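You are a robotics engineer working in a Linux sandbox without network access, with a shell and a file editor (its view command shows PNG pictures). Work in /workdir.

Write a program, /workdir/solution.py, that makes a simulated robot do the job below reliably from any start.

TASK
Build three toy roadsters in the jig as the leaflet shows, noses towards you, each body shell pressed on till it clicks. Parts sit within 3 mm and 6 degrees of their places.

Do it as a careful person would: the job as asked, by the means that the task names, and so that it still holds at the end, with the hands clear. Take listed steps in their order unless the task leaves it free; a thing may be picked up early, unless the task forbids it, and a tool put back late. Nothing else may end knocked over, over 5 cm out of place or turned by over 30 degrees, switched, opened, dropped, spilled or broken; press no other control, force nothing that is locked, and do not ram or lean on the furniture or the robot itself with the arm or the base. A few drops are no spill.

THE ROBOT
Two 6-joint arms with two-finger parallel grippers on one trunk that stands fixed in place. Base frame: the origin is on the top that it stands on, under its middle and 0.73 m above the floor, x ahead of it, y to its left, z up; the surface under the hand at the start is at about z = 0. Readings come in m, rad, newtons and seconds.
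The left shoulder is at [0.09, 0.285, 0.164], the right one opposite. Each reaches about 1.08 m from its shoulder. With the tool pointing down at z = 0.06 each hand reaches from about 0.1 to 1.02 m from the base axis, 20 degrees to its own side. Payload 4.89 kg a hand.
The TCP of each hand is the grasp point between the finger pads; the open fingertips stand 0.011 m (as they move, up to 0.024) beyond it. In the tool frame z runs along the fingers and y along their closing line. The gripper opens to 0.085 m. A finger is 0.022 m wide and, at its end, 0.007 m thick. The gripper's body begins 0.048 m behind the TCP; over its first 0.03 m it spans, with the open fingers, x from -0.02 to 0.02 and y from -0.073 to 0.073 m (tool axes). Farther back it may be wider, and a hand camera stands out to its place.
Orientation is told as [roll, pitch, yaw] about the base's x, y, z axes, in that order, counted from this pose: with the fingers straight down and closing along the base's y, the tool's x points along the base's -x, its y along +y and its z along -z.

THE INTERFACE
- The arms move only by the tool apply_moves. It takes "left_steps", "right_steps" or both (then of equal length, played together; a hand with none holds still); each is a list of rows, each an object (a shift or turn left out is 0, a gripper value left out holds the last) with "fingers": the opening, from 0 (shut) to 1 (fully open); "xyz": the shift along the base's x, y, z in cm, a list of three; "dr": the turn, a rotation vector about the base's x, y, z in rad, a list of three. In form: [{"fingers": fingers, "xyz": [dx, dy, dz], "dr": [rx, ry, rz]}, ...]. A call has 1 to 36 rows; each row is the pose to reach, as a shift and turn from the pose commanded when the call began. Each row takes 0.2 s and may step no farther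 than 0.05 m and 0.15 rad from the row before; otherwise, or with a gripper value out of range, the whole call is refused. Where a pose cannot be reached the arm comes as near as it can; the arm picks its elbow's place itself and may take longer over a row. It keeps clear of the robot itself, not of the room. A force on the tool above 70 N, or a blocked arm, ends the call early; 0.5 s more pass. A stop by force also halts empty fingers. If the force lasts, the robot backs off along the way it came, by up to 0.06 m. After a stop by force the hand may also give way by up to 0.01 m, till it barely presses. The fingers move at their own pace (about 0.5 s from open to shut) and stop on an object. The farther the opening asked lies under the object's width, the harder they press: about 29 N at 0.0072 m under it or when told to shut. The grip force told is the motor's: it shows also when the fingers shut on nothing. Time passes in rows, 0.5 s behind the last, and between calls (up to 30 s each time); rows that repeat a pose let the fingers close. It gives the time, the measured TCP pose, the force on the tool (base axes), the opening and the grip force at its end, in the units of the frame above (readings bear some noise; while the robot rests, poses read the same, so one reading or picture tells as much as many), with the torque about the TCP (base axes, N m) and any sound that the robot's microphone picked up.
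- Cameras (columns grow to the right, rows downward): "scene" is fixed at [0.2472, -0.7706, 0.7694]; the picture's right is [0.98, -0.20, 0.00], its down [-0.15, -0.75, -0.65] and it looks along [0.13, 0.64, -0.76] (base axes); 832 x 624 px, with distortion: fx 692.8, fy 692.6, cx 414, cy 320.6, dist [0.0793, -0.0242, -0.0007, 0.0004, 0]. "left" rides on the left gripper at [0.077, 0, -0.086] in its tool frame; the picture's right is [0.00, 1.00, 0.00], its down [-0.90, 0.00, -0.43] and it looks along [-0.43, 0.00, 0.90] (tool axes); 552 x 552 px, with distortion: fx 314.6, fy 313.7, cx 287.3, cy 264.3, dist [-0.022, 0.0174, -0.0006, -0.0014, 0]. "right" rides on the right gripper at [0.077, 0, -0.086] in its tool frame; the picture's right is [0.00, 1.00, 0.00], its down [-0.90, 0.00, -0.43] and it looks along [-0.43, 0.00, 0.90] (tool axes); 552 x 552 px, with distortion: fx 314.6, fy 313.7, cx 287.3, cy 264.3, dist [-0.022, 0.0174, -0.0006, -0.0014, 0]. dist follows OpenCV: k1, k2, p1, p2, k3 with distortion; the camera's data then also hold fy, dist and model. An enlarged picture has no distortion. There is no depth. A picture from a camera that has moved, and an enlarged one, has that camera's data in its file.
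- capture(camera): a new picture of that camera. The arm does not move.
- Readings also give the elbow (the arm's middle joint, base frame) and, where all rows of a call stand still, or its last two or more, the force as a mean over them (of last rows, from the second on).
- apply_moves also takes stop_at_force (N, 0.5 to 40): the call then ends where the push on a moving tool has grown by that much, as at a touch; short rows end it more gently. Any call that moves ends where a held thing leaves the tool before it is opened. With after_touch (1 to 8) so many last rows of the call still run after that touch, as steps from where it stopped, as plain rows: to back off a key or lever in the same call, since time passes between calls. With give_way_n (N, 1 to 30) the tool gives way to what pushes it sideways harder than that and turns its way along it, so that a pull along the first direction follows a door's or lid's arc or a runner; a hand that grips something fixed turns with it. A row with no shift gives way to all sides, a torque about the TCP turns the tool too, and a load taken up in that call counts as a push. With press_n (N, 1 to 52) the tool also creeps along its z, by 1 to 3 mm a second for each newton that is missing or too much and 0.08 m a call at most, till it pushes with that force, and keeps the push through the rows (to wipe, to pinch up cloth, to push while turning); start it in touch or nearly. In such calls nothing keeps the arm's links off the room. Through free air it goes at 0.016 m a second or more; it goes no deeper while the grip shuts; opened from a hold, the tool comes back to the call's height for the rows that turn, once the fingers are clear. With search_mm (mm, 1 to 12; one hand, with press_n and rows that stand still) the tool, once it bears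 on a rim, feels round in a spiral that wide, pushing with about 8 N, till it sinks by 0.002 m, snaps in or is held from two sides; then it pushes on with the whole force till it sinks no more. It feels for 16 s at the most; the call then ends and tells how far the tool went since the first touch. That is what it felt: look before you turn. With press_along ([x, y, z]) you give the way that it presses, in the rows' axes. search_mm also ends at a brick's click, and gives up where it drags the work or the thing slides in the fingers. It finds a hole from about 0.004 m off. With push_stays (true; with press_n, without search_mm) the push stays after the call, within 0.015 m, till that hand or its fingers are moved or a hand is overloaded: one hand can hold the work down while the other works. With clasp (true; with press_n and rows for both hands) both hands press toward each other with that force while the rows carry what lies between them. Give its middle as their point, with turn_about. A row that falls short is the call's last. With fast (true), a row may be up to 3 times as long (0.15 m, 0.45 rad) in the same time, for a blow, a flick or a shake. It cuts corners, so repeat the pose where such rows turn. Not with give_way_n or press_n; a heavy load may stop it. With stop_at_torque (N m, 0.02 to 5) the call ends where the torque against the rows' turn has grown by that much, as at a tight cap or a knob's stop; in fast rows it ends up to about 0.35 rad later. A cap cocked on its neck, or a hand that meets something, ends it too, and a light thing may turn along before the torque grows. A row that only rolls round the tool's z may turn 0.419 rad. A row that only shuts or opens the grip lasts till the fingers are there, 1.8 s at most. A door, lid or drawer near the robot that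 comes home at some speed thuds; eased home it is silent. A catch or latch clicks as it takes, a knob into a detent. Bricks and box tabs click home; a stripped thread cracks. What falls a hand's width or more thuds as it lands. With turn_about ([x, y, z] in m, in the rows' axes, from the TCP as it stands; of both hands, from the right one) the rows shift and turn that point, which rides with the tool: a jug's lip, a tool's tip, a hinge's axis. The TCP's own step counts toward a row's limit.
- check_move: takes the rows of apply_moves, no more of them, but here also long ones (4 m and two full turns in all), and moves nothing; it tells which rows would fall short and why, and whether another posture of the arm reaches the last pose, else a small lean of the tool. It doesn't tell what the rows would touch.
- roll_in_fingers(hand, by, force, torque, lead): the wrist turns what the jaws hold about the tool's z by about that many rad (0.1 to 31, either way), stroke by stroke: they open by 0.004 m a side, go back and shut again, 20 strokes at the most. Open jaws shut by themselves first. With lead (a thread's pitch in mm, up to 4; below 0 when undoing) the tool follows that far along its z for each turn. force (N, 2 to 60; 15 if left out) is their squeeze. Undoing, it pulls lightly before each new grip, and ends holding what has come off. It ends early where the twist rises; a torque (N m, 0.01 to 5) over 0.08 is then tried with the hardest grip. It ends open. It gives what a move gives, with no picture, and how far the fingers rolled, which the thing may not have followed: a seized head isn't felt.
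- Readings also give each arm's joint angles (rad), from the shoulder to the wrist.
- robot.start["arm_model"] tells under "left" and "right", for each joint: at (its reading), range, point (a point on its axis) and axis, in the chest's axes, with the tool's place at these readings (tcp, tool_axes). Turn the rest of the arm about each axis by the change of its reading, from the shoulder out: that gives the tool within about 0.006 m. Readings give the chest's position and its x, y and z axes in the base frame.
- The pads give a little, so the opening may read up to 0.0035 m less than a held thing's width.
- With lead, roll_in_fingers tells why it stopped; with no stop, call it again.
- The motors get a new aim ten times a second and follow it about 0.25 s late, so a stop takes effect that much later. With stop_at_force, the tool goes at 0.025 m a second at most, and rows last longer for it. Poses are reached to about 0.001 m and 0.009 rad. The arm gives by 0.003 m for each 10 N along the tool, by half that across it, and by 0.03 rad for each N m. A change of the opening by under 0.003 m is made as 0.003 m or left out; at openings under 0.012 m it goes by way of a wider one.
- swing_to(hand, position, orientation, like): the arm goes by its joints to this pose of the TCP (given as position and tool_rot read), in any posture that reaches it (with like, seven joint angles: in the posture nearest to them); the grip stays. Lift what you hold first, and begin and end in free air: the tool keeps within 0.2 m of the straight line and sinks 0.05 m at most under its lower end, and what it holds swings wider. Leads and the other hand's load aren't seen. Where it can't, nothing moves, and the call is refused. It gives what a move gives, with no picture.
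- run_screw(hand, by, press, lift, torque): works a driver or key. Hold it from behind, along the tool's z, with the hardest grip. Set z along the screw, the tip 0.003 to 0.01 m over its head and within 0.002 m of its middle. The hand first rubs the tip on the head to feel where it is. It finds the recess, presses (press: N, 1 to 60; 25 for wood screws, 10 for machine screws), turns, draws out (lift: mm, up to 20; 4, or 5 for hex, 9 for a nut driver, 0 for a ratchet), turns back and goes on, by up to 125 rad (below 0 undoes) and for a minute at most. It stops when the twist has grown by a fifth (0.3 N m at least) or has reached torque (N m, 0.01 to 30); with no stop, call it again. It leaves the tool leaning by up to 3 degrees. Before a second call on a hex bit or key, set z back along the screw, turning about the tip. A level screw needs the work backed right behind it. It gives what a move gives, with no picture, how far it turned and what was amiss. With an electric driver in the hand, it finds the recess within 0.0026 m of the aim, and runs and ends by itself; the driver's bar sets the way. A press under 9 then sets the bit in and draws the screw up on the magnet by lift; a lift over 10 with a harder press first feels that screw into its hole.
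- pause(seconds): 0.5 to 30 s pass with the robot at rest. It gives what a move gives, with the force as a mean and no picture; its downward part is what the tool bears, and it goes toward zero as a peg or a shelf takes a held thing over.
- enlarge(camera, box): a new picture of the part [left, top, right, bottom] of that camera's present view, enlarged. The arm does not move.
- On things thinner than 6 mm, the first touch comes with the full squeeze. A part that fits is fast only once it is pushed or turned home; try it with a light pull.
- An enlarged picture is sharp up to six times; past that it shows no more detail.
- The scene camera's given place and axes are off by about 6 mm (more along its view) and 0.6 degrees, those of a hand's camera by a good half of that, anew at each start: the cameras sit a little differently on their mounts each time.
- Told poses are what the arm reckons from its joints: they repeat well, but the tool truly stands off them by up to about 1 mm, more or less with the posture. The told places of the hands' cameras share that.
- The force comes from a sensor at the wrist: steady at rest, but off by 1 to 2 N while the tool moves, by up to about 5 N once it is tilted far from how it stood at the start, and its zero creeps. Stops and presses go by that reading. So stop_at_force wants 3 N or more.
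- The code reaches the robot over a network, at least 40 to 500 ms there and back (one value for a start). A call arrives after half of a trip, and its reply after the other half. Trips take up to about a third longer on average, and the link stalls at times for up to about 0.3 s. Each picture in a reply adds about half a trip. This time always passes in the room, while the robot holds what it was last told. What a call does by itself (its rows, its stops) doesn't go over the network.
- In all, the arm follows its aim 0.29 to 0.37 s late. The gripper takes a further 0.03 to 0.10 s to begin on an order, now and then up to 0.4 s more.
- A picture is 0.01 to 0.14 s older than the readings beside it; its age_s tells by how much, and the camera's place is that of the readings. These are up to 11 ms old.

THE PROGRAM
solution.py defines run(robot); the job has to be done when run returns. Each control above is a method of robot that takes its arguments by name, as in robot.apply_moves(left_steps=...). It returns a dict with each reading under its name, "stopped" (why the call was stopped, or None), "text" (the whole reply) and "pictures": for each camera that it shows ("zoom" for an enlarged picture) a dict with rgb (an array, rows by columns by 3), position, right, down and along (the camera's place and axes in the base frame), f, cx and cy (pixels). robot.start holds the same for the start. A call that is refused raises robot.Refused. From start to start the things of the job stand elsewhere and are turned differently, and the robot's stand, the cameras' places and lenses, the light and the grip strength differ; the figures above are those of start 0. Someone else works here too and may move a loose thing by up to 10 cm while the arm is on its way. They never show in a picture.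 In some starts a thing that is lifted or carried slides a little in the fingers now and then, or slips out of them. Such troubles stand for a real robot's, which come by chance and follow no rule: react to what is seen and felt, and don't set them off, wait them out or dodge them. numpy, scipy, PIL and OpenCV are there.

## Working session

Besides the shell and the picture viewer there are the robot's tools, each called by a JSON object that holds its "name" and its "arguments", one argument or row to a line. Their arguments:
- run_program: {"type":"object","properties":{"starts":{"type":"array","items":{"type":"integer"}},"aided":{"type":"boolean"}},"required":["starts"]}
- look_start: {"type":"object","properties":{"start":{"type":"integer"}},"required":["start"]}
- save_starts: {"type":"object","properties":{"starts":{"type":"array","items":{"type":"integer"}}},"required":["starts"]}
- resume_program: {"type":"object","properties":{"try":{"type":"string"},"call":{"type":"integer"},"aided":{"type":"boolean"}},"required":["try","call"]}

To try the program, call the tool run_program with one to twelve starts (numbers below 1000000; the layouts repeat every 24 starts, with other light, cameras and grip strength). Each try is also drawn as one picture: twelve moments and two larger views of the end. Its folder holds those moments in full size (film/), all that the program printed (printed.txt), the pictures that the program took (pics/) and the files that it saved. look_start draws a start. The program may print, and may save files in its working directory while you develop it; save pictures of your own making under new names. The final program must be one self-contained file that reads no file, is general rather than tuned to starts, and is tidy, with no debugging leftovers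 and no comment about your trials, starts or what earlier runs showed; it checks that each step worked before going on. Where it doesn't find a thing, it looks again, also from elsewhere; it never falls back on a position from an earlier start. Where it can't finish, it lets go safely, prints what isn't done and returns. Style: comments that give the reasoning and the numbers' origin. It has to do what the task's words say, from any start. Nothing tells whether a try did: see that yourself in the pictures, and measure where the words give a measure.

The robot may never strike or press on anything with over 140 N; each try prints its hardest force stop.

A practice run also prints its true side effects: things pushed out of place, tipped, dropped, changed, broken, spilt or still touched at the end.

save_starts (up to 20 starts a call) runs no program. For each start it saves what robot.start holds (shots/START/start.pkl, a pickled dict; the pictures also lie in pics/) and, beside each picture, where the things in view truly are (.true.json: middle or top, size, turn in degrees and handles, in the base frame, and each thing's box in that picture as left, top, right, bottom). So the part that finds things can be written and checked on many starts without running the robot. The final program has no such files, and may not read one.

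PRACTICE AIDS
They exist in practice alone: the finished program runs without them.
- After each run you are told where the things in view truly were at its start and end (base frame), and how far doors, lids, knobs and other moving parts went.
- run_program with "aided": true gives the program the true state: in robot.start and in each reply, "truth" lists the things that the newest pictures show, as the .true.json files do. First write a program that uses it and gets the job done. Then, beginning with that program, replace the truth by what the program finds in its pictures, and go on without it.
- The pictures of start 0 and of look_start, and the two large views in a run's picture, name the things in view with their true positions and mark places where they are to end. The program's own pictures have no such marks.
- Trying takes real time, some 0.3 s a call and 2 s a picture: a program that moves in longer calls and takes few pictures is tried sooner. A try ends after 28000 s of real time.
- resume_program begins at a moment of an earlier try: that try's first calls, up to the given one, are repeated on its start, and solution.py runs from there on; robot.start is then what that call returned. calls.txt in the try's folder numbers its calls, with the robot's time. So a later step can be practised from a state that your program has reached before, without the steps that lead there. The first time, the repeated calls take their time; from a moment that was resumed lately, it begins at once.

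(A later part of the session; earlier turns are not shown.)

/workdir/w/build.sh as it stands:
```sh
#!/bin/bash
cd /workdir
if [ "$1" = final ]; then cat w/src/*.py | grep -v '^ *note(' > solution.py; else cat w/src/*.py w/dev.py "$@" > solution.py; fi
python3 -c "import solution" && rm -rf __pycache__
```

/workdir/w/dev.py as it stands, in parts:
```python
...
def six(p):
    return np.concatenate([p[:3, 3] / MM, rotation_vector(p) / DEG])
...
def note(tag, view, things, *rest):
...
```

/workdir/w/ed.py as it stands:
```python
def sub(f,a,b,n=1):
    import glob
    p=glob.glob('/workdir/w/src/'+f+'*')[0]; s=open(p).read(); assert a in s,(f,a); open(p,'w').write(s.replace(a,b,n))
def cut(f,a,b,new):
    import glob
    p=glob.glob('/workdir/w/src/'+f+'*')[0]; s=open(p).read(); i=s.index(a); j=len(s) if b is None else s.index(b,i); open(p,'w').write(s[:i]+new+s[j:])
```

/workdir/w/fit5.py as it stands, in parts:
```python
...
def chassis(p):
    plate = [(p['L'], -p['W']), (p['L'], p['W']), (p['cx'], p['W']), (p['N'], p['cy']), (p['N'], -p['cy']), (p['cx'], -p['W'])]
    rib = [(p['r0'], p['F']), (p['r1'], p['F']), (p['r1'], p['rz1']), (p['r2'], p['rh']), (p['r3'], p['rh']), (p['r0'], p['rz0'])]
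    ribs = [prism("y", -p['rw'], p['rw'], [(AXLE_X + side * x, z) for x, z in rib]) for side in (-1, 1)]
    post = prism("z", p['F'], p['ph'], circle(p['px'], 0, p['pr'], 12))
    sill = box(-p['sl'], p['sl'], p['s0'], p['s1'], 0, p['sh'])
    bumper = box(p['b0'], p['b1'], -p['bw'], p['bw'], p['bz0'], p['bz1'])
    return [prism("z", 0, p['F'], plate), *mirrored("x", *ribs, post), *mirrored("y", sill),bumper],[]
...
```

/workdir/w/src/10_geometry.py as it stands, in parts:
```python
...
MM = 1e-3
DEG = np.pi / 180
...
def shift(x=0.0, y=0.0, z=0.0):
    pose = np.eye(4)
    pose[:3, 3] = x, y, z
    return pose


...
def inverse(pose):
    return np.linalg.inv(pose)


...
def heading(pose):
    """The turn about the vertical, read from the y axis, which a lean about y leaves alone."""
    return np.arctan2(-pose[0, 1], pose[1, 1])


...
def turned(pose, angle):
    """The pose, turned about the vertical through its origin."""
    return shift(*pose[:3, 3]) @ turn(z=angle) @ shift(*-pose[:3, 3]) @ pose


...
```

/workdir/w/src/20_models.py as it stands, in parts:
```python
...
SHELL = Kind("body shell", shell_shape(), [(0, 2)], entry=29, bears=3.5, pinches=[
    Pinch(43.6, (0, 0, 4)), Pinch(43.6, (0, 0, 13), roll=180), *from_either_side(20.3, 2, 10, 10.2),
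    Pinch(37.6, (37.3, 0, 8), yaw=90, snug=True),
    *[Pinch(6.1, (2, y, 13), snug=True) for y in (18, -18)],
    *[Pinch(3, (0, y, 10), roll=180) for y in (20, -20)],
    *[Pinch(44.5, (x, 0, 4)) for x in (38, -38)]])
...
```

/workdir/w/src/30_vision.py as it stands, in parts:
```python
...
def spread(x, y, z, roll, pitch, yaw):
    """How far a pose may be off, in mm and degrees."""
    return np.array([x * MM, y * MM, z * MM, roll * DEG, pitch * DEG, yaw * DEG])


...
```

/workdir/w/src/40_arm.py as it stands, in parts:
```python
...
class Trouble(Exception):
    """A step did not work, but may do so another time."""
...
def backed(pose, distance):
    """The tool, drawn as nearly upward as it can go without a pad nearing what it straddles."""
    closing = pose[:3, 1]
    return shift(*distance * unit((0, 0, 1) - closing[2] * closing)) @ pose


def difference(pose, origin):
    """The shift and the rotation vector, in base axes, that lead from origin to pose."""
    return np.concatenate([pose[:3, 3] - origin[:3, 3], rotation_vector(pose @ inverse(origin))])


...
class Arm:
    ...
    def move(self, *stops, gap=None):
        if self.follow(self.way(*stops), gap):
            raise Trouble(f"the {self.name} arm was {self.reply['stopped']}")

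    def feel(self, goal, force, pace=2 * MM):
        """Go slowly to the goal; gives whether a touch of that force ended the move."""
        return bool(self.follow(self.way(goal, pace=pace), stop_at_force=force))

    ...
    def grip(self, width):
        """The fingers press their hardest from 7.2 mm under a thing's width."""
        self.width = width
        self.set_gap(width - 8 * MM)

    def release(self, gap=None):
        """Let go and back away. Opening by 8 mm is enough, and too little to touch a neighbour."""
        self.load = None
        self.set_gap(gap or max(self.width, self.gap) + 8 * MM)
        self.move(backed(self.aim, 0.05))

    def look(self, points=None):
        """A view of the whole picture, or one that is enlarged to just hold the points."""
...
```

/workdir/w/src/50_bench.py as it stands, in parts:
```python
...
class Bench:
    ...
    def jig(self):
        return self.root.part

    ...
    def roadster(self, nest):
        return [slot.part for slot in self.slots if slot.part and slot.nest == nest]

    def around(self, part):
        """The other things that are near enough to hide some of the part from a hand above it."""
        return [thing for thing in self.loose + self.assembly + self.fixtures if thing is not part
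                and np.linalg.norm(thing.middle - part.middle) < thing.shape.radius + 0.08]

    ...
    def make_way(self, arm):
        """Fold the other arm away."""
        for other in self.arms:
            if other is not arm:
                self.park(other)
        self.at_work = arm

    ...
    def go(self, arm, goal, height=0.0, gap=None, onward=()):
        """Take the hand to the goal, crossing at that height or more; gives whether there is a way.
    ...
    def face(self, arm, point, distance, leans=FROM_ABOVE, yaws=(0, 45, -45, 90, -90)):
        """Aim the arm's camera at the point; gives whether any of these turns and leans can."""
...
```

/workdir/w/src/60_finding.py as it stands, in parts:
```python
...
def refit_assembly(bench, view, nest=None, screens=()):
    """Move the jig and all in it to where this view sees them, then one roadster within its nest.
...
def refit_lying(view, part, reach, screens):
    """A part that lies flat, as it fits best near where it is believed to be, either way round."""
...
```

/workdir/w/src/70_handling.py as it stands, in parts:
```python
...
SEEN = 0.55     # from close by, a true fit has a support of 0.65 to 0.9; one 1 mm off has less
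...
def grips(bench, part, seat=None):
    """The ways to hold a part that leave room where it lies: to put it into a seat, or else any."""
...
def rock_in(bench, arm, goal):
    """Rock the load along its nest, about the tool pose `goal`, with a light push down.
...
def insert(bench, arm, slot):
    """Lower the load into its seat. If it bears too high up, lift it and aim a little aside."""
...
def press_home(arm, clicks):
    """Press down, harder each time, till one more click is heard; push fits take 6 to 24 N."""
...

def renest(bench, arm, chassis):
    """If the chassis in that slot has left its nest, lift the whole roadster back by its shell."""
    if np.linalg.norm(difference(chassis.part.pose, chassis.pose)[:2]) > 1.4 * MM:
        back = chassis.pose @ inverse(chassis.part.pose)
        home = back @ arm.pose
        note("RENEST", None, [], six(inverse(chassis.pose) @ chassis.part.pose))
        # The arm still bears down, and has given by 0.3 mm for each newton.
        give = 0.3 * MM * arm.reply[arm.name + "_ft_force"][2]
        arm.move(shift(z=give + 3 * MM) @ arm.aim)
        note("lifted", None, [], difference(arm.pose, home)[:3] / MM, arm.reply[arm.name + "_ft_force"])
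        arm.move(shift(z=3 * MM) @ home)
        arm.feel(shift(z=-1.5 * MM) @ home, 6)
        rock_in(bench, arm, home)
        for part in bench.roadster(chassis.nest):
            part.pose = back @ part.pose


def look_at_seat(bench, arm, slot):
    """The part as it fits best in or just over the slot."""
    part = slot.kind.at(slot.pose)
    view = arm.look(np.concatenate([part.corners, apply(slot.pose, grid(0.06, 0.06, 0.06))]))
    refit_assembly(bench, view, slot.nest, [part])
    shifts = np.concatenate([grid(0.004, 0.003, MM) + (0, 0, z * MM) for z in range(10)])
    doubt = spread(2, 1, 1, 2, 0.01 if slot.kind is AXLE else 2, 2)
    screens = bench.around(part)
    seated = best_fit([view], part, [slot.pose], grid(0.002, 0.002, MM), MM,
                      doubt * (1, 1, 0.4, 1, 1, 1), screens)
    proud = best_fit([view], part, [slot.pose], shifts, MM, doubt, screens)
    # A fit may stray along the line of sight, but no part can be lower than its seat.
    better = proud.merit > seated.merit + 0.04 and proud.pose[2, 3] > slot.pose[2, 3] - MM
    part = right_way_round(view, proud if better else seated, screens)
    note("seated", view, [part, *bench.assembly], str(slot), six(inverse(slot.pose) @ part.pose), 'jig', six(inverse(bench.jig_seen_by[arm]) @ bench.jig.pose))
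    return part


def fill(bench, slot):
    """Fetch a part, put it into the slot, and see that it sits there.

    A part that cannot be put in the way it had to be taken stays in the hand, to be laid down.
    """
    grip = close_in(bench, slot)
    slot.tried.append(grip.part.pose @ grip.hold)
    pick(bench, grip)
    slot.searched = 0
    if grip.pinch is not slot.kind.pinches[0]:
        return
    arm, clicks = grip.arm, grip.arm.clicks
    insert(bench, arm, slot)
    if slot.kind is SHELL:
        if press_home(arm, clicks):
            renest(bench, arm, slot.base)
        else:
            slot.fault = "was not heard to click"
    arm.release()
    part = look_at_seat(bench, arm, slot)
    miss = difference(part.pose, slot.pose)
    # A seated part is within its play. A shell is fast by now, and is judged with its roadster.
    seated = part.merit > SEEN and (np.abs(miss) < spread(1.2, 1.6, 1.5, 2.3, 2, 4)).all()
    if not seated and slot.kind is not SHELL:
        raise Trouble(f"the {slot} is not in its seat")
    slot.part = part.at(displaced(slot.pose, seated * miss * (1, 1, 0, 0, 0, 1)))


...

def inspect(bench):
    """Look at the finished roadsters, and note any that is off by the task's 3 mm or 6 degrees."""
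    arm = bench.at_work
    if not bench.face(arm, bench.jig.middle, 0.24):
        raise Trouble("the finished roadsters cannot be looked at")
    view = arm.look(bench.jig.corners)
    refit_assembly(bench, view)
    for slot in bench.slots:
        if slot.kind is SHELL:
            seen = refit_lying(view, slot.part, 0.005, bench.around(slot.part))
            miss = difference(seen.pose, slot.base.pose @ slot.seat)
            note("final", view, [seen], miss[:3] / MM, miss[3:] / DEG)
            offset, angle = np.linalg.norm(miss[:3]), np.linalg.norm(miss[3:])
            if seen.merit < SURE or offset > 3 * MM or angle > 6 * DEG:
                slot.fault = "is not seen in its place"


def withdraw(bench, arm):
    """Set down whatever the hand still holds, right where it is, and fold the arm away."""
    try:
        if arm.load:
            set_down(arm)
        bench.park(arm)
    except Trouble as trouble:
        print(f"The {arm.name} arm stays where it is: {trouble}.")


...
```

```bash
cd /workdir && cat > /tmp/e1.py <<'EOF'
import sys; sys.path.insert(0,'/workdir/w')
from ed import *
cut('70','def renest(','def look_at_seat(','''def out_of_nest(chassis, offset=1.4, angle=1.5):
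    """Whether the chassis in that slot is off by more mm or degrees than its play explains."""
    miss = difference(chassis.part.pose, chassis.pose)
    return np.linalg.norm(miss[:2]) > offset * MM or np.linalg.norm(miss[3:]) > angle * DEG


def renest(bench, arm, chassis):
    """Lift the roadster that the hand holds by its shell back into its chassis's slot."""
    back = chassis.pose @ inverse(chassis.part.pose)
    home = back @ arm.pose
    note("RENEST", None, [], six(inverse(chassis.pose) @ chassis.part.pose))
    # An arm that still bears down has given by 0.3 mm for each newton. The stops are 1.8 mm high.
    give = 0.3 * MM * max(arm.reply[arm.name + "_ft_force"][2], 0.0)
    arm.move(shift(z=give + 3 * MM) @ arm.aim)
    note("lifted", None, [], difference(arm.pose, home)[:3] / MM, arm.reply[arm.name + "_ft_force"])
    arm.move(shift(z=3 * MM) @ home)
    arm.feel(shift(z=-1.5 * MM) @ home, 6)
    rock_in(bench, arm, home)
    for part in bench.roadster(chassis.nest):
        part.pose = back @ part.pose


''')
sub('70','''        if press_home(arm, clicks):
            renest(bench, arm, slot.base)
        else:
            slot.fault = "was not heard to click"
''','''        if not press_home(arm, clicks):
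            slot.fault = "was not heard to click"
        elif out_of_nest(slot.base):
            renest(bench, arm, slot.base)
''')
cut('70','def inspect(','def withdraw(','''def look_over(bench, shells):
    """See where the finished roadsters stand, by the shells in these slots."""
    arm = bench.at_work
    if not bench.face(arm, bench.jig.middle, 0.24):
        raise Trouble("the finished roadsters cannot be looked at")
    view = arm.look(bench.jig.corners)
    refit_assembly(bench, view)
    for slot in shells:
        seen = refit_lying(view, slot.part, 0.01, bench.around(slot.part))
        motion = seen.pose @ inverse(slot.pose)
        note("final", view, [seen], difference(seen.pose, slot.base.pose @ slot.seat) / spread(1, 1, 1, 1, 1, 1))
        if seen.merit < SEEN or abs(heading(motion)) > 20 * DEG:
            slot.fault = "is not seen in its place"
            continue
        for part in bench.roadster(slot.nest):
            part.pose = motion @ part.pose
        slot.part = seen


def set_back(bench, shell):
    """Grip a finished roadster by the shell in that slot, and put it back into its nest."""
    options = sorted(grips(bench, shell.part, shell.pose), key=lambda grip: grip.cost)
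    for _, arm, part, pinch, hold, gap in options[:10]:
        bench.make_way(arm)
        pose = part.pose @ hold
        if bench.go(arm, backed(pose, 0.03), gap=gap, onward=[pose]):
            if not arm.feel(pose, 6, pace=3 * MM):
                arm.grip(pinch.width)
                if arm.holds:
                    renest(bench, arm, shell.base)
            arm.release(gap)
            return


def inspect(bench):
    """Set back any roadster that has been pushed, and note those off by 3 mm or 6 degrees still."""
    shells = [slot for slot in bench.slots if slot.kind is SHELL]
    look_over(bench, shells)
    for slot in 2 * shells:
        if not slot.fault and out_of_nest(slot.base):
            set_back(bench, slot)
            look_over(bench, shells)
    for slot in shells:
        if out_of_nest(slot.base, offset=3, angle=6):
            slot.fault = "is not in its place"


''')
EOF
python3 /tmp/e1.py && cat > w/exp_push.py <<'EOF'


_inspect = inspect
def inspect(bench):
    rng = np.random.default_rng(int(bench.arms[0].lens['rgb'].sum()))
    shells = [slot for slot in bench.slots if slot.kind is SHELL]
    for shell in shells:
        options = sorted(grips(bench, shell.part, shell.pose), key=lambda grip: grip.cost)
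        for _, arm, part, pinch, hold, gap in options[:10]:
            bench.make_way(arm)
            pose = part.pose @ hold
            if bench.go(arm, backed(pose, 0.03), gap=gap, onward=[pose]):
                arm.feel(pose, 6, pace=3 * MM)
                arm.grip(pinch.width)
                off = rng.uniform(-1, 1, 3) * (5, 4, 6)
                note("PUSH", None, [], off)
                goal = shift(off[0] * MM, off[1] * MM, 0) @ turned(pose, off[2] * DEG)
                arm.move(shift(z=8 * MM) @ pose)
                arm.move(shift(z=8 * MM) @ goal)
                arm.feel(goal, 4, pace=MM)
                arm.release(gap)
                break
    _inspect(bench)
EOF
w/build.sh w/exp_push.py && cat w/dev.py | head -80
```

```text
import pickle, time
np.set_printoptions(suppress=True, precision=2, linewidth=200)
_LOG = []
_print = print
def say(*a):
    with open('notes.txt', 'a') as f: _print(*a, file=f)
_T0 = time.time()
_STATE = dict(truth=None, clock=0, calls=0)
def six(p):
    return np.concatenate([p[:3, 3] / MM, rotation_vector(p) / DEG])
def _fmt(r):
    if isinstance(r, np.ndarray): return '[' + ' '.join('%.1f' % v for v in r.ravel()) + ']'
    return '%.2f' % r if isinstance(r, float) else str(r)
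def note(tag, view, things, *rest):
    n = len(_LOG)
    sup = [round(float(view.support([t], [o for o in things if o is not t])), 2) for t in things[:2]] if view is not None and tag != 'survey' else ''
    tr = ''
    if view is not None and view.truth and things and things[0].kind and tag != 'survey':
        c = [t for t in view.truth if things[0].kind.name in t['name']]
        if c:
            t = min(c, key=lambda t: np.linalg.norm(t['centre'] - things[0].middle))
            tr = f"TRUE {[round(v * 1000) for v in t['centre']]} y{wrap((t['yaw'] + 90) * DEG) / DEG:.0f} t{t.get('tilt')}"
    say(f"[{n} c{_STATE['calls']} {_STATE['clock']:.0f}s] {tag}", sup, *map(_fmt, rest), tr)
    entry = dict(tag=tag, things=[(t.kind.name if t.kind else 'jig' if t.shape is JIG else 'leaflet', t.pose.copy()) for t in things])
    if view is not None:
        entry.update(f=view.f, centre=view.centre, tool=view.hand.pose, camera=view.camera, gap=view.gap, pic=view.pic, truth=view.truth)
    _LOG.append(entry)
_look = Arm.look
_PICS = [0]
def _look2(self, *a, **k):
    v = _look(self, *a, **k)
    v.gap, v.pic, v.truth = self.gap, _PICS[0], _STATE['truth']
    _PICS[0] += 1
    return v
Arm.look = _look2
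class _Robot:
    def __init__(s, r): s.r = r; s.start = r.start; s.Refused = r.Refused
    def __getattr__(s, name):
        def call(**k):
            _STATE['calls'] += 1
            reply = getattr(s.r, name)(**k)
            _STATE['clock'] = reply.get('clock') or _STATE['clock']
            if name == 'enlarge': _STATE['truth'] = reply.get('truth')
            if name == 'check_move' and 'fall short' in reply['text']: say('  check:', reply['text'][:160].replace('\n', ' '))
            return reply
        return call
_run = run
def run(robot):
    try:
        _run(_Robot(robot))
    finally:
        pickle.dump(_LOG, open('log.pkl', 'wb'))
        print(f"END {_STATE['clock']:.0f}s sim, {time.time() - _T0:.0f}s real")
```

{"name": "run_program", "arguments": {
  "starts": [96,97,98,99,78,79],
  "aided": true
}}

```text
start 96: the program ran to its end; ended at 958 s after 421 calls; force stops 0; side effects: none; picture: runs/026_start96/film.png
truly, at the start (base frame, m): roadster chassis middle [0.318, 0.225, 0.007], turned -92.0 degrees; wheel axle middle [0.426, 0.284, 0.013], turned 34.0 degrees; wheel axle middle [0.445, 0.258, 0.013], turned 34.0 degrees; seat tub middle [0.383, -0.17, 0.013], turned -14.0 degrees; roadster chassis middle [0.15, 0.216, 0.007], turned -103.0 degrees; wheel axle middle [0.463, 0.231, 0.013], turned 34.0 degrees; wheel axle middle [0.481, 0.205, 0.013], turned 34.0 degrees; seat tub middle [0.321, -0.335, 0.013], turned -1.0 degrees; roadster chassis middle [0.259, 0.393, 0.007], turned -98.0 degrees; wheel axle middle [0.499, 0.179, 0.013], turned 34.0 degrees; wheel axle middle [0.517, 0.152, 0.013], turned 34.0 degrees; body shell middle [0.238, -0.169, 0.015], turned -107.0 degrees; body shell middle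 [0.258, -0.253, 0.015], turned -94.0 degrees; body shell middle [0.2, -0.345, 0.015], turned -93.0 degrees; roadster leaflet middle [0.57, -0.293, 0.133], turned -76.0 degrees; axle rack middle [0.472, 0.219, 0.004], turned -56.0 degrees
truly, at the end (base frame, m): roadster chassis middle [0.281, -0.068, 0.021], turned -90.0 degrees; wheel axle middle [0.316, 0.02, 0.018], turned -90.0 degrees; wheel axle middle [0.315, -0.068, 0.018], turned -91.0 degrees; seat tub middle [0.282, 0.02, 0.03], turned -90.0 degrees; roadster chassis middle [0.281, 0.02, 0.021], turned -90.0 degrees; wheel axle middle [0.249, -0.068, 0.018], turned -89.0 degrees; wheel axle middle [0.315, 0.108, 0.018], turned -90.0 degrees; seat tub middle [0.282, -0.068, 0.03], turned -90.0 degrees; wheel axle middle [0.249, 0.02, 0.018], turned -90.0 degrees; wheel axle middle [0.249, 0.108, 0.018], turned -90.0 degrees; seat tub middle [0.282, 0.108, 0.03], turned -90.0 degrees; body shell middle [0.281, -0.068, 0.031], turned -90.0 degrees; body shell middle [0.281, 0.02, 0.031], turned -90.0 degrees; body shell middle [0.281, 0.108, 0.031], turned -90.0 degrees
Trying again: the fingers did not get hold of the chassis as planned.
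Trying again: there is no way to the jig with the seat tub.
Three roadsters stand in the jig.
END 958s sim, 1499s real

start 97: the program ran to its end; ended at 740 s after 374 calls; force stops 0; side effects: none; picture: runs/026_start97/film.png
truly, at the start (base frame, m): roadster chassis middle [0.227, 0.175, 0.007], turned -94.0 degrees; wheel axle middle [0.354, 0.347, 0.013], turned 3.0 degrees; wheel axle middle [0.356, 0.315, 0.013], turned 3.0 degrees; seat tub middle [0.366, -0.228, 0.013], turned -13.0 degrees; roadster chassis middle [0.215, 0.25, 0.007], turned -94.0 degrees; wheel axle middle [0.358, 0.283, 0.013], turned 3.0 degrees; wheel axle middle [0.36, 0.251, 0.013], turned 3.0 degrees; seat tub middle [0.303, -0.372, 0.013], turned -21.0 degrees; roadster chassis middle [0.24, 0.335, 0.007], turned -114.0 degrees; wheel axle middle [0.361, 0.219, 0.013], turned 3.0 degrees; wheel axle middle [0.363, 0.187, 0.013], turned 3.0 degrees; seat tub middle [0.318, -0.496, 0.013], turned -98.0 degrees; body shell middle [0.119, -0.215, 0.015], turned -88.0 degrees; body shell middle [0.254, -0.263, 0.015], turned -78.0 degrees; body shell middle [0.197, -0.378, 0.015], turned -101.0 degrees; roadster leaflet middle [0.563, -0.296, 0.133], turned -71.0 degrees
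truly, at the end (base frame, m): wheel axle middle [0.249, -0.031, 0.018], turned -90.0 degrees; wheel axle middle [0.249, -0.118, 0.018], turned -91.0 degrees; seat tub middle [0.282, -0.118, 0.03], turned -91.0 degrees; roadster chassis middle [0.281, -0.03, 0.021], turned -90.0 degrees; wheel axle middle [0.315, -0.118, 0.018], turned -90.0 degrees; wheel axle middle [0.315, -0.03, 0.018], turned -90.0 degrees; seat tub middle [0.283, -0.03, 0.03], turned -90.0 degrees; wheel axle middle [0.249, 0.058, 0.018], turned -90.0 degrees; wheel axle middle [0.315, 0.058, 0.018], turned -90.0 degrees; seat tub middle [0.283, 0.058, 0.03], turned -89.0 degrees; body shell middle [0.281, -0.118, 0.031], turned -90.0 degrees; body shell middle [0.281, -0.03, 0.031], turned -90.0 degrees; body shell middle [0.281, 0.058, 0.031], turned -90.0 degrees
Three roadsters stand in the jig.
END 740s sim, 1233s real

start 98: the program ran to its end; ended at 717 s after 382 calls; force stops 0; side effects: none; picture: runs/026_start98/film.png
truly, at the start (base frame, m): roadster chassis middle [0.155, 0.148, 0.007], turned -58.0 degrees; wheel axle middle [0.493, 0.326, 0.013], turned -24.0 degrees; wheel axle middle [0.48, 0.297, 0.013], turned -24.0 degrees; seat tub middle [0.355, -0.232, 0.013], turned -9.0 degrees; wheel axle middle [0.467, 0.267, 0.013], turned -24.0 degrees; wheel axle middle [0.454, 0.238, 0.013], turned -24.0 degrees; seat tub middle [0.354, -0.406, 0.013], turned 18.0 degrees; roadster chassis middle [0.248, 0.329, 0.007], turned -59.0 degrees; wheel axle middle [0.441, 0.209, 0.013], turned -24.0 degrees; wheel axle middle [0.429, 0.18, 0.013], turned -24.0 degrees; seat tub middle [0.279, -0.493, 0.013], turned -78.0 degrees; body shell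 middle [0.234, -0.209, 0.015], turned -89.0 degrees; body shell middle [0.257, -0.294, 0.015], turned -111.0 degrees; body shell middle [0.241, -0.389, 0.015], turned -94.0 degrees; roadster leaflet middle [0.518, -0.377, 0.133], turned -83.0 degrees; axle rack middle [0.461, 0.253, 0.004], turned -114.0 degrees
truly, at the end (base frame, m): roadster chassis middle [0.281, -0.031, 0.021], turned -90.0 degrees; wheel axle middle [0.315, 0.058, 0.018], turned -91.0 degrees; wheel axle middle [0.25, 0.058, 0.018], turned 89.0 degrees; seat tub middle [0.282, -0.031, 0.03], turned -90.0 degrees; roadster chassis middle [0.281, -0.119, 0.021], turned -90.0 degrees; wheel axle middle [0.249, -0.031, 0.018], turned -91.0 degrees; wheel axle middle [0.249, -0.119, 0.018], turned -90.0 degrees; seat tub middle [0.283, -0.118, 0.03], turned -90.0 degrees; wheel axle middle [0.315, -0.119, 0.018], turned -91.0 degrees; wheel axle middle [0.315, -0.032, 0.018], turned -91.0 degrees; seat tub middle [0.282, 0.057, 0.03], turned -90.0 degrees; body shell middle [0.281, -0.119, 0.031], turned -90.0 degrees; body shell middle [0.281, -0.031, 0.031], turned -90.0 degrees; body shell middle [0.281, 0.058, 0.031], turned -91.0 degrees
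Trying again: the wheel axle slipped out of the fingers.
Three roadsters stand in the jig.
END 716s sim, 1226s real

start 99: the program ran to its end; ended at 766 s after 390 calls; force stops 0; side effects: none; picture: runs/026_start99/film.png
truly, at the start (base frame, m): roadster chassis middle [0.189, 0.205, 0.007], turned -83.0 degrees; wheel axle middle [0.466, 0.354, 0.013], turned 1.0 degrees; wheel axle middle [0.467, 0.323, 0.013], turned 1.0 degrees; seat tub middle [0.367, -0.194, 0.013], turned 3.0 degrees; roadster chassis middle [0.352, 0.2, 0.007], turned -96.0 degrees; wheel axle middle [0.467, 0.291, 0.013], turned 1.0 degrees; wheel axle middle [0.468, 0.259, 0.013], turned 1.0 degrees; seat tub middle [0.338, -0.355, 0.013], turned -10.0 degrees; roadster chassis middle [0.352, 0.281, 0.007], turned -68.0 degrees; wheel axle middle [0.469, 0.227, 0.013], turned 1.0 degrees; wheel axle middle [0.47, 0.195, 0.013], turned 1.0 degrees; seat tub middle [0.28, -0.445, 0.013], turned -114.0 degrees; body shell middle [0.255, -0.18, 0.015], turned -93.0 degrees; body shell middle [0.248, -0.25, 0.015], turned -85.0 degrees; body shell middle [0.235, -0.328, 0.015], turned -85.0 degrees; roadster leaflet middle [0.549, -0.331, 0.133], turned -103.0 degrees
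truly, at the end (base frame, m): wheel axle middle [0.315, 0.108, 0.018], turned -89.0 degrees; wheel axle middle [0.316, -0.069, 0.018], turned -90.0 degrees; seat tub middle [0.283, -0.069, 0.03], turned -90.0 degrees; wheel axle middle [0.315, 0.019, 0.018], turned -89.0 degrees; wheel axle middle [0.25, 0.107, 0.018], turned -90.0 degrees; seat tub middle [0.282, 0.02, 0.03], turned -90.0 degrees; roadster chassis middle [0.281, 0.019, 0.021], turned -90.0 degrees; wheel axle middle [0.249, -0.069, 0.018], turned -90.0 degrees; wheel axle middle [0.249, 0.02, 0.018], turned -90.0 degrees; seat tub middle [0.283, 0.108, 0.03], turned -90.0 degrees; body shell middle [0.281, -0.069, 0.031], turned -90.0 degrees; body shell middle [0.281, 0.02, 0.031], turned -90.0 degrees; body shell middle [0.282, 0.107, 0.031], turned -90.0 degrees
Trying again: the fingers did not get hold of the seat tub as planned.
Three roadsters stand in the jig.
END 766s sim, 1276s real

start 78: the program ran to its end; ended at 689 s after 360 calls; force stops 0; side effects: none; picture: runs/026_start78/film.png
truly, at the start (base frame, m): roadster chassis middle [0.171, 0.264, 0.007], turned -96.0 degrees; wheel axle middle [0.428, 0.388, 0.013], turned -15.0 degrees; wheel axle middle [0.42, 0.357, 0.013], turned -15.0 degrees; seat tub middle [0.39, -0.079, 0.013], turned -13.0 degrees; roadster chassis middle [0.217, 0.336, 0.007], turned -104.0 degrees; wheel axle middle [0.412, 0.326, 0.013], turned -15.0 degrees; wheel axle middle [0.404, 0.295, 0.013], turned -15.0 degrees; seat tub middle [0.375, -0.272, 0.013], turned 26.0 degrees; roadster chassis middle [0.232, 0.45, 0.007], turned -116.0 degrees; wheel axle middle [0.395, 0.264, 0.013], turned -15.0 degrees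; wheel axle middle [0.387, 0.233, 0.013], turned -15.0 degrees; body shell middle [0.166, -0.118, 0.015], turned -94.0 degrees; body shell middle [0.253, -0.195, 0.015], turned -95.0 degrees; body shell middle [0.252, -0.285, 0.015], turned -80.0 degrees; axle rack middle [0.408, 0.311, 0.004], turned -105.0 degrees; roadster leaflet middle [0.569, -0.284, 0.133], turned -95.0 degrees
truly, at the end (base frame, m): roadster chassis middle [0.281, 0.069, 0.021], turned -90.0 degrees; wheel axle middle [0.25, 0.157, 0.018], turned -90.0 degrees; wheel axle middle [0.315, 0.158, 0.018], turned -90.0 degrees; seat tub middle [0.283, 0.07, 0.03], turned -90.0 degrees; wheel axle middle [0.25, 0.069, 0.018], turned -90.0 degrees; wheel axle middle [0.249, -0.019, 0.018], turned -89.0 degrees; seat tub middle [0.282, -0.018, 0.03], turned -90.0 degrees; roadster chassis middle [0.282, 0.158, 0.021], turned -90.0 degrees; wheel axle middle [0.316, 0.069, 0.018], turned -90.0 degrees; wheel axle middle [0.315, -0.019, 0.018], turned -89.0 degrees; seat tub middle [0.282, 0.157, 0.03], turned -90.0 degrees; body shell middle [0.281, 0.069, 0.031], turned -90.0 degrees; body shell middle [0.281, -0.019, 0.031], turned -90.0 degrees; body shell middle [0.282, 0.158, 0.031], turned -90.0 degrees
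Three roadsters stand in the jig.
END 688s sim, 1161s real

start 79: the program ran to its end; ended at 923 s after 389 calls; force stops 0; side effects: none; picture: runs/026_start79/film.png
truly, at the start (base frame, m): roadster chassis middle [0.127, 0.159, 0.007], turned -66.0 degrees; wheel axle middle [0.421, 0.281, 0.013], turned 33.0 degrees; wheel axle middle [0.439, 0.254, 0.013], turned 33.0 degrees; seat tub middle [0.323, -0.258, 0.013], turned 2.0 degrees; roadster chassis middle [0.316, 0.247, 0.007], turned -87.0 degrees; wheel axle middle [0.456, 0.228, 0.013], turned 33.0 degrees; wheel axle middle [0.474, 0.201, 0.013], turned 33.0 degrees; seat tub middle [0.362, -0.354, 0.013], turned 8.0 degrees; wheel axle middle [0.491, 0.174, 0.013], turned 33.0 degrees; wheel axle middle [0.509, 0.147, 0.013], turned 33.0 degrees; body shell middle [0.22, -0.216, 0.015], turned -99.0 degrees; body shell middle [0.201, -0.297, 0.015], turned -81.0 degrees; body shell middle [0.261, -0.384, 0.015], turned -78.0 degrees; roadster leaflet middle [0.574, -0.336, 0.133], turned -75.0 degrees; axle rack middle [0.465, 0.215, 0.004], turned -57.0 degrees
truly, at the end (base frame, m): wheel axle middle [0.249, 0.058, 0.018], turned -90.0 degrees; wheel axle middle [0.315, -0.03, 0.018], turned -90.0 degrees; seat tub middle [0.282, -0.03, 0.03], turned -90.0 degrees; roadster chassis middle [0.281, -0.03, 0.021], turned -90.0 degrees; wheel axle middle [0.315, -0.117, 0.018], turned -89.0 degrees; wheel axle middle [0.249, -0.118, 0.018], turned -91.0 degrees; seat tub middle [0.282, -0.118, 0.03], turned -90.0 degrees; wheel axle middle [0.249, -0.031, 0.018], turned -90.0 degrees; wheel axle middle [0.315, 0.058, 0.018], turned -90.0 degrees; seat tub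 middle [0.282, 0.057, 0.03], turned -90.0 degrees; body shell middle [0.281, -0.118, 0.031], turned -90.0 degrees; body shell middle [0.282, 0.057, 0.031], turned -90.0 degrees; body shell middle [0.281, -0.03, 0.031], turned -90.0 degrees
Trying again: the body shell slipped out of the fingers.
Three roadsters stand in the jig.
END 923s sim, 1419s real
```

```bash
cd /workdir; for s in 96 97 98 99 78 79; do echo == $s; grep -E "PUSH|final|RENEST" runs/026_start$s/notes.txt | cut -c1-140; done; grep -n -B8 -A8 "no way to the jig" runs/026_start96/notes.txt | cut -c1-220;  grep -n -B6 -A4 "did not get hold" runs/026_start96/notes.txt runs/026_start99/notes.txt | cut -c1-240
```

```text
== 96
[169 c354 831s] PUSH  [0.3 -3.7 -0.5] 
[170 c363 847s] PUSH  [3.3 -0.9 -2.3] 
[171 c372 864s] PUSH  [-3.6 1.5 1.8] 
[172 c380 876s] final [0.77] [0.2 -1.6 0.6 -0.5 0.1 1.2] TRUE [281, -70, 31] y1 t3
[173 c380 876s] final [0.77] [3.5 -1.1 1.1 -0.2 -0.3 -1.7] TRUE [285, 19, 32] y-2 t2
[174 c380 876s] final [0.74] [-4.0 0.9 1.2 0.6 0.6 2.4] TRUE [278, 109, 32] y2 t2
[175 c384 887s] RENEST  [0.2 -1.6 0.6 -0.5 0.1 1.2] 
[177 c393 901s] final [0.8] [0.1 0.0 -0.1 0.1 0.2 0.2] TRUE [281, -68, 31] y0 t0
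[178 c393 901s] final [0.8] [3.5 -1.3 1.4 -0.4 -0.6 -1.8] TRUE [285, 19, 32] y-2 t2
[179 c393 901s] final [0.77] [-4.0 0.8 1.4 0.8 1.0 2.5] TRUE [278, 109, 32] y2 t2
[180 c397 912s] RENEST  [3.5 -1.4 1.4 -0.4 -0.6 -1.8] 
[182 c406 926s] final [0.8] [0.1 0.0 -0.2 0.2 0.3 0.2] TRUE [281, -68, 31] y0 t0
[183 c406 926s] final [0.78] [0.1 -0.1 0.1 0.0 0.0 0.1] TRUE [281, 20, 31] y0 t0
[184 c406 926s] final [0.78] [-4.1 0.8 1.4 1.0 1.3 2.6] TRUE [278, 109, 32] y2 t2
[185 c410 937s] RENEST  [-4.1 0.9 1.4 1.0 1.3 2.6] 
[187 c419 951s] final [0.81] [0.1 0.1 -0.1 0.3 0.2 0.3] TRUE [281, -68, 31] y0 t0
[188 c419 951s] final [0.8] [0.1 -0.1 0.2 0.1 0.1 0.2] TRUE [281, 20, 31] y0 t0
[189 c419 951s] final [0.81] [-0.0 -0.3 0.1 -0.1 0.3 -0.1] TRUE [281, 108, 31] y0 t0
== 97
[153 c307 622s] PUSH  [0.3 3.9 -4.8] 
[154 c316 637s] PUSH  [-4.7 2.5 5.5] 
[155 c325 652s] PUSH  [-0.0 -2.2 0.4] 
[156 c333 663s] final [0.69] [1.5 4.1 2.4 -0.6 0.4 -5.1] TRUE [282, -114, 33] y-5 t3
[157 c333 663s] final [0.79] [-3.8 2.8 2.4 -0.7 0.1 5.9] TRUE [277, -27, 33] y6 t3
[158 c333 663s] final [0.77] [0.5 -2.8 0.8 -0.9 0.0 0.4] TRUE [281, 55, 31] y1 t3
[159 c337 673s] RENEST  [1.5 4.1 2.4 -0.5 0.4 -5.1] 
[161 c346 686s] final [0.85] [0.2 0.1 0.1 0.0 0.2 -0.1] TRUE [281, -118, 31] y0 t0
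[162 c346 686s] final [0.8] [-3.9 2.7 2.9 -1.1 0.0 5.9] TRUE [277, -27, 33] y6 t3
[163 c346 686s] final [0.82] [0.6 -3.1 1.0 -1.6 -0.0 0.4] TRUE [281, 55, 31] y1 t3
[164 c350 696s] RENEST  [-3.9 2.7 2.9 -1.1 0.0 5.9] 
[166 c359 709s] final [0.83] [0.3 0.0 0.1 0.1 0.1 -0.0] TRUE [281, -118, 31] y0 t0
[167 c359 709s] final [0.83] [0.3 0.2 0.3 0.1 0.3 0.3] TRUE [281, -30, 31] y0 t0
[168 c359 709s] final [0.81] [0.5 -3.4 1.2 -2.1 0.1 0.4] TRUE [281, 55, 31] y1 t3
[169 c363 720s] RENEST  [0.5 -3.4 1.2 -2.1 0.1 0.4] 
[171 c372 733s] final [0.84] [0.4 0.0 0.1 0.1 0.1 0.1] TRUE [281, -118, 31] y0 t0
[172 c372 733s] final [0.83] [0.2 0.1 0.2 0.1 0.5 0.3] TRUE [281, -30, 31] y0 t0
[173 c372 733s] final [0.83] [0.3 -0.0 0.2 0.1 0.0 0.1] TRUE [281, 58, 31] y0 t0
== 98
[158 c315 609s] PUSH  [0.9 -2.3 4.2] 
[159 c324 623s] PUSH  [-1.7 1.2 -2.9] 
[160 c333 637s] PUSH  [3.1 0.6 -3.7] 
[161 c341 647s] final [0.77] [0.9 -2.5 2.5 1.1 0.2 5.1] TRUE [282, -121, 33] y5 t3
[162 c341 647s] final [0.82] [-0.9 1.3 0.7 0.5 -0.0 -2.6] TRUE [280, -29, 31] y-3 t3
[163 c341 647s] final [0.8] [3.6 0.8 1.1 0.6 -0.6 -3.6] TRUE [285, 58, 32] y-4 t3
[164 c345 656s] RENEST  [0.9 -2.5 2.5 1.1 0.2 5.1] 
[166 c354 668s] final [0.86] [0.1 0.0 0.4 -0.0 0.1 -0.1] TRUE [281, -119, 31] y0 t0
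[167 c354 668s] final [0.84] [-1.0 1.5 0.6 0.9 -0.0 -2.6] TRUE [280, -29, 31] y-3 t3
[168 c354 668s] final [0.84] [3.7 0.8 1.2 1.0 -0.9 -3.8] TRUE [285, 58, 32] y-4 t3
[169 c358 677s] RENEST  [-1.0 1.5 0.6 0.9 -0.0 -2.6] 
[171 c367 688s] final [0.86] [0.1 0.1 0.6 -0.1 0.1 -0.2] TRUE [281, -119, 31] y0 t0
[172 c367 688s] final [0.84] [0.0 -0.1 0.1 -0.0 0.1 0.1] TRUE [281, -31, 31] y0 t0
[173 c367 688s] final [0.85] [3.7 1.0 1.3 1.4 -1.1 -3.9] TRUE [285, 58, 32] y-4 t3
[174 c371 698s] RENEST  [3.7 1.0 1.3 1.4 -1.0 -3.9] 
[176 c380 710s] final [0.85] [0.1 0.1 0.7 -0.1 0.2 -0.2] TRUE [281, -119, 31] y0 t0
[177 c380 710s] final [0.83] [0.1 -0.0 0.4 0.0 0.1 0.1] TRUE [281, -31, 31] y0 t0
[178 c380 710s] final [0.82] [-0.1 -0.2 0.1 -0.0 -0.1 -0.6] TRUE [281, 58, 31] y-1 t0
== 99
[155 c323 651s] PUSH  [-1.0 0.1 6.0] 
[156 c332 666s] PUSH  [2.8 -3.2 -5.5] 
[157 c341 681s] PUSH  [0.4 -2.0 -1.8] 
[158 c349 691s] final [0.8] [-1.1 -0.8 2.1 0.8 0.8 7.0] TRUE [280, -69, 33] y6 t3
[159 c349 691s] final [0.79] [3.3 -3.0 2.2 0.1 -1.0 -5.3] TRUE [284, 17, 33] y-5 t3
[160 c349 691s] final [0.78] [0.7 -2.4 1.4 -0.8 -0.6 -2.0] TRUE [282, 106, 32] y-2 t2
[161 c353 702s] RENEST  [-1.1 -0.7 2.1 0.8 0.8 7.0] 
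[163 c362 714s] final [0.87] [0.1 -0.2 -0.1 -0.0 0.2 -0.3] TRUE [281, -69, 31] y0 t0
[164 c362 714s] final [0.85] [3.3 -2.9 2.4 0.1 -1.7 -5.3] TRUE [284, 17, 33] y-5 t3
[165 c362 714s] final [0.83] [0.7 -2.6 1.5 -1.2 -0.9 -2.1] TRUE [282, 106, 32] y-2 t2
[166 c366 724s] RENEST  [3.4 -2.9 2.4 0.1 -1.7 -5.3] 
[168 c375 736s] final [0.86] [0.1 -0.1 0.1 -0.1 0.2 -0.2] TRUE [281, -69, 31] y0 t0
[169 c375 736s] final [0.9] [0.1 -0.2 0.1 0.0 0.1 -0.3] TRUE [281, 20, 31] y0 t0
[170 c375 736s] final [0.83] [0.7 -2.6 1.5 -1.6 -1.0 -2.1] TRUE [282, 106, 32] y-2 t2
[171 c379 747s] RENEST  [0.7 -2.7 1.5 -1.6 -1.0 -2.1] 
[173 c388 759s] final [0.87] [0.1 -0.0 0.4 -0.1 0.2 -0.2] TRUE [281, -69, 31] y0 t0
[174 c388 759s] final [0.86] [0.0 -0.2 0.4 0.0 0.0 -0.3] TRUE [281, 20, 31] y0 t0
[175 c388 759s] final [0.81] [0.1 -0.4 0.5 0.0 0.1 0.1] TRUE [282, 107, 31] y0 t0
== 78
[147 c293 575s] PUSH  [1.4 -2.8 -4.6] 
[148 c302 590s] PUSH  [-2.2 2.1 -4.6] 
[149 c311 605s] PUSH  [-3.3 -1.0 -2.1] 
[150 c319 615s] final [0.75] [2.1 -3.5 2.4 0.1 -0.9 -5.6] TRUE [283, -22, 33] y-5 t3
[151 c319 615s] final [0.79] [-1.2 0.8 0.6 0.4 0.4 -4.0] TRUE [280, 71, 31] y-4 t3
[152 c319 615s] final [0.74] [-3.0 -1.6 1.1 -0.7 0.1 -2.2] TRUE [278, 157, 32] y-2 t2
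[153 c323 626s] RENEST  [2.2 -3.5 2.4 0.1 -0.9 -5.6] 
[155 c332 638s] final [0.83] [0.0 -0.2 0.0 0.0 0.1 0.5] TRUE [281, -19, 31] y0 t0
[156 c332 638s] final [0.82] [-1.4 1.0 0.5 0.7 0.6 -3.9] TRUE [280, 71, 31] y-4 t3
[157 c332 638s] final [0.77] [-3.1 -1.7 1.0 -1.3 0.5 -1.9] TRUE [278, 157, 32] y-2 t2
[158 c336 648s] RENEST  [-1.4 1.0 0.5 0.7 0.6 -3.9] 
[160 c345 660s] final [0.83] [0.0 -0.1 0.1 0.0 0.1 0.5] TRUE [281, -19, 31] y0 t0
[161 c345 660s] final [0.83] [0.0 -0.3 -0.2 -0.1 0.2 0.0] TRUE [281, 69, 31] y0 t0
[162 c345 660s] final [0.79] [-3.2 -1.7 1.1 -1.7 0.6 -1.8] TRUE [278, 157, 32] y-2 t2
[163 c349 670s] RENEST  [-3.2 -1.8 1.1 -1.7 0.6 -1.8] 
[165 c358 682s] final [0.83] [0.0 -0.0 0.3 0.1 0.1 0.4] TRUE [281, -19, 31] y0 t0
[166 c358 682s] final [0.84] [-0.0 -0.2 -0.1 -0.1 0.3 0.0] TRUE [281, 69, 31] y0 t0
[167 c358 682s] final [0.8] [-0.0 -0.3 0.2 -0.2 0.2 0.1] TRUE [282, 158, 31] y0 t0
== 79
[158 c322 784s] PUSH  [-1.8 -2.4 -1.9] 
[159 c331 802s] PUSH  [-1.8 1.6 -1.8] 
[160 c340 821s] PUSH  [-2.1 0.8 1.7] 
[161 c348 834s] final [0.69] [-1.0 -2.4 0.8 -0.5 0.3 -2.4] TRUE [280, -120, 31] y-2 t3
[162 c348 834s] final [0.72] [-2.0 0.1 -0.1 0.0 0.6 -1.4] TRUE [280, -30, 31] y-1 t1
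[163 c348 834s] final [0.72] [-1.9 -0.5 0.3 0.1 0.2 0.9] TRUE [280, 58, 31] y1 t1
[164 c352 846s] RENEST  [-1.0 -2.4 0.8 -0.5 0.3 -2.4] 
[166 c361 861s] final [0.71] [-0.0 0.2 0.0 0.1 0.1 0.1] TRUE [281, -118, 31] y0 t0
[167 c361 861s] final [0.75] [-2.2 0.0 -0.1 0.1 1.1 -1.5] TRUE [280, -30, 31] y-1 t1
[168 c361 861s] final [0.74] [-2.0 -0.4 0.1 0.1 0.5 1.1] TRUE [280, 58, 31] y1 t1
[169 c365 874s] RENEST  [-2.2 0.0 -0.1 0.1 1.1 -1.5] 
[171 c374 888s] final [0.73] [-0.0 0.2 0.1 0.2 0.5 -0.3] TRUE [281, -118, 31] y0 t0
[172 c374 888s] final [0.74] [-0.2 -0.1 -0.6 0.0 0.4 0.0] TRUE [281, -30, 31] y0 t0
[173 c374 888s] final [0.77] [-2.1 -0.4 0.2 0.1 0.7 1.2] TRUE [280, 58, 31] y1 t1
[174 c378 900s] RENEST  [-2.1 -0.4 0.2 0.0 0.7 1.2] 
[176 c387 915s] final [0.71] [-0.1 0.4 0.4 0.3 0.5 -0.3] TRUE [281, -118, 31] y0 t0
[177 c387 915s] final [0.77] [-0.2 0.1 -0.3 0.0 0.7 0.1] TRUE [281, -30, 31] y0 t0
[178 c387 915s] final [0.75] [-0.0 -0.6 0.2 -0.0 0.0 0.0] TRUE [282, 57, 31] y0 t0
119-[118 c248 564s] closed  27.40 [-0.0 0.3 -0.3 0.0 -0.1 -0.1] [-1.6, -0.6, 0.1] 30.50 
120-[119 c249 564s] held [0.85] stayed 0.85 [-0.1 -0.1 0.0 -0.2 -0.1 -0.5] 0.86 [-0.5 -0.1 -0.2 -0.3 0.0 -0.6] 27.40 TRUE [195, -437, 13] y-18 t0
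121-[120 c250 564s] draw out  [7.0 0.0 0.0] 
122-  check: right hand would fall short: row 26, 27, 28, 29 (row 26: joint 6 at its end (1 is at the shoulder); short by 0.013 m and 7.819 rad; another posture of the arm r
123-  check: right hand would fall short: row 26, 27, 28, 29, 30 (row 26: the arm would meet the robot's body; short by 0.011 m and 6.789 rad; another posture of the arm rea
124-  check: right hand would fall short: row 27, 28, 29, 30, 31, 32, 33 (row 27: joint 6 at its end (1 is at the shoulder); short by 0.016 m and 7.819 rad; another posture 
125-  check: right hand would fall short: row 28, 29, 30, 31, 32, 33, 34 (row 28: joint 6 at its end (1 is at the shoulder); short by 0.013 m and 7.819 rad; another posture 
126-  check: right hand would fall short: row 18, 19, 20, 21, 22, 23, 24, 25, 26 (row 18: joint 6 at its end (1 is at the shoulder); short by 0.005 m and 1.012 rad; another 
127:[121 c257 568s] TROUBLE  seat tub of roadster 3 there is no way to the jig with the seat tub 
128-[122 c261 585s] laid  [430.6 0.5 2.7 0.2 0.4 -108.6] 0.39 hand 25.61 
129-[123 c266 592s] survey  hell0.91 hell0.83  tub0.75 hell0.72 
130-[124 c272 606s] stray0 [0.6, 0.49] 1 TRUE [431, 0, 13] y-108 t0
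131-[125 c272 606s] stray [0.69, 0.74] seat tub [430.0 0.0 0.0] 0.74 [430.3 0.1 0.6 0.8 -1.0 -108.4] TRUE [431, 0, 13] y-108 t0
132-[126 c275 629s] survey  hell0.83 hell0.81  tub0.74 hell0.66 
133-[127 c281 646s] stray0 [0.0, 0.0] 0 
134-[128 c281 646s] stray [0.0, 0.0] seat tub [212.5 -439.9 0.0] 
135-[129 c281 646s] grip  right -0.22 pinch 0 [0.0 0.0 0.0] 39.00 [430.3 0.1 0.6 0.8 -1.0 -108.4] 
runs/026_start96/notes.txt-14-[13 c42 100s] mount  left [0.0 -0.3 -0.9 -0.1 0.3 0.1] [281.9 20.5 0.0 0.0 0.0 0.3] 0.11 
runs/026_start96/notes.txt-15-[14 c45 107s] survey  hell0.91 hell0.83 hell0.72  tub0.71  tub0.70  tub0.68 ssis0.60 ssis0.59 ssis0.58 axle0.55 axle0.52 
runs/026_start96/notes.txt-16-[15 c48 127s] survey  hell0.91 hell0.83 hell0.72  tub0.71  tub0.70  tub0.68 axle0.63 axle0.62 ssis0.62 axle0.60 ssis0.59 ssis0.58 axle0.58 axle0.57 axle0.54 
runs/026_start96/notes.txt-17-[16 c48 127s] grip  left -0.51 pinch 0 [0.0 0.0 0.0] 48.00 [318.8 224.3 0.1 -0.0 0.0 -1.3] 
runs/026_start96/notes.txt-18-[17 c51 144s] locate [0.77, 0.0] chassis [318.3 225.5 0.1 -0.3 -0.1 -1.4] [-0.5 1.2 0.0 -0.3 -0.1 -0.0] TRUE [318, 225, 7] y-2 t0
runs/026_start96/notes.txt-19-[18 c54 151s] closed  28.40 [-0.3 -0.0 0.0 0.1 0.2 0.0] [-0.8, -0.8, 0.2] 0.00 
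runs/026_start96/notes.txt:20:[19 c56 154s] TROUBLE  chassis of roadster 1 the fingers did not get hold of the chassis as planned 
runs/026_start96/notes.txt-21-[20 c59 157s] survey  hell0.91 hell0.83 hell0.72  tub0.71  tub0.70  tub0.68 ssis0.65 ssis0.63 axle0.62 ssis0.62 axle0.61 axle0.58 axle0.55 axle0.54 axle0.54 
runs/026_start96/notes.txt-22-[21 c65 179s] stray0 [0.55, 0.15] 2 TRUE [295, 318, 7] y1 t0
runs/026_start96/notes.txt-23-[22 c65 179s] stray [0.65, 0.7] chassis [318.1 226.1 0.0] 0.62 [295.2 318.1 -1.4 -1.2 1.0 1.7] TRUE [295, 318, 7] y1 t0
runs/026_start96/notes.txt-24-[23 c65 179s] grip  left 0.47 pinch 0 [0.0 10.0 0.0] 48.00 [295.2 318.1 -1.4 -1.2 1.0 1.7] 
--
runs/026_start99/notes.txt-105-[104 c219 427s] over [0.84, 0.79] [-0.5 0.2 39.3 0.1 0.3 -0.1] jig [-0.1 0.1 0.2 0.0 -0.0 0.0] TRUE [281, 20, 69] y0 t0
runs/026_start99/notes.txt-106-[105 c221 433s] touch  [-0.3 0.2 -0.1 0.1 0.0 -0.1] [-1.0, -0.8, 4.5] False 27.20 
runs/026_start99/notes.txt-107-[106 c224 436s] seated [0.82, 0.85] seat tub of roadster 2 [-0.4 0.3 -0.0 0.3 -0.0 -0.2] jig [-0.2 0.2 0.4 0.0 -0.0 -0.0] TRUE [281, 20, 30] y0 t0
runs/026_start99/notes.txt-108-[107 c226 441s] grip  left 0.86 pinch 0 [0.0 0.0 0.0] 39.00 [279.3 -445.7 -0.2 0.0 0.0 -23.9] 
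runs/026_start99/notes.txt-109-[108 c229 448s] locate [0.85, 0.0] seat tub [279.3 -445.6 0.0 0.0 0.0 -23.5] [0.0 0.1 0.2 0.0 0.0 0.4] TRUE [280, -445, 13] y-24 t0
runs/026_start99/notes.txt-110-[109 c232 454s] closed  18.70 [0.4 -0.1 0.3 -0.1 -0.0 -0.2] [-0.1, -0.5, -0.5] 0.10 
runs/026_start99/notes.txt:111:[110 c234 457s] TROUBLE  seat tub of roadster 3 the fingers did not get hold of the seat tub as planned 
runs/026_start99/notes.txt-112-[111 c239 467s] survey  hell0.93 hell0.81 hell0.80  tub0.65 
runs/026_start99/notes.txt-113-[112 c245 485s] stray0 [0.65, 0.0] 1 TRUE [188, -460, 13] y-26 t0
runs/026_start99/notes.txt-114-[113 c245 485s] stray [0.72, 0.0] seat tub [279.0 -445.9 0.0] 0.69 [187.3 -460.8 0.2 -0.8 0.3 -25.9] TRUE [188, -460, 13] y-26 t0
runs/026_start99/notes.txt-115-[114 c245 485s] grip  right 3.61 pinch 0 [39.0 -0.0 175.7] 39.00 [187.3 -460.8 0.2 -0.8 0.3 -25.9] 
```

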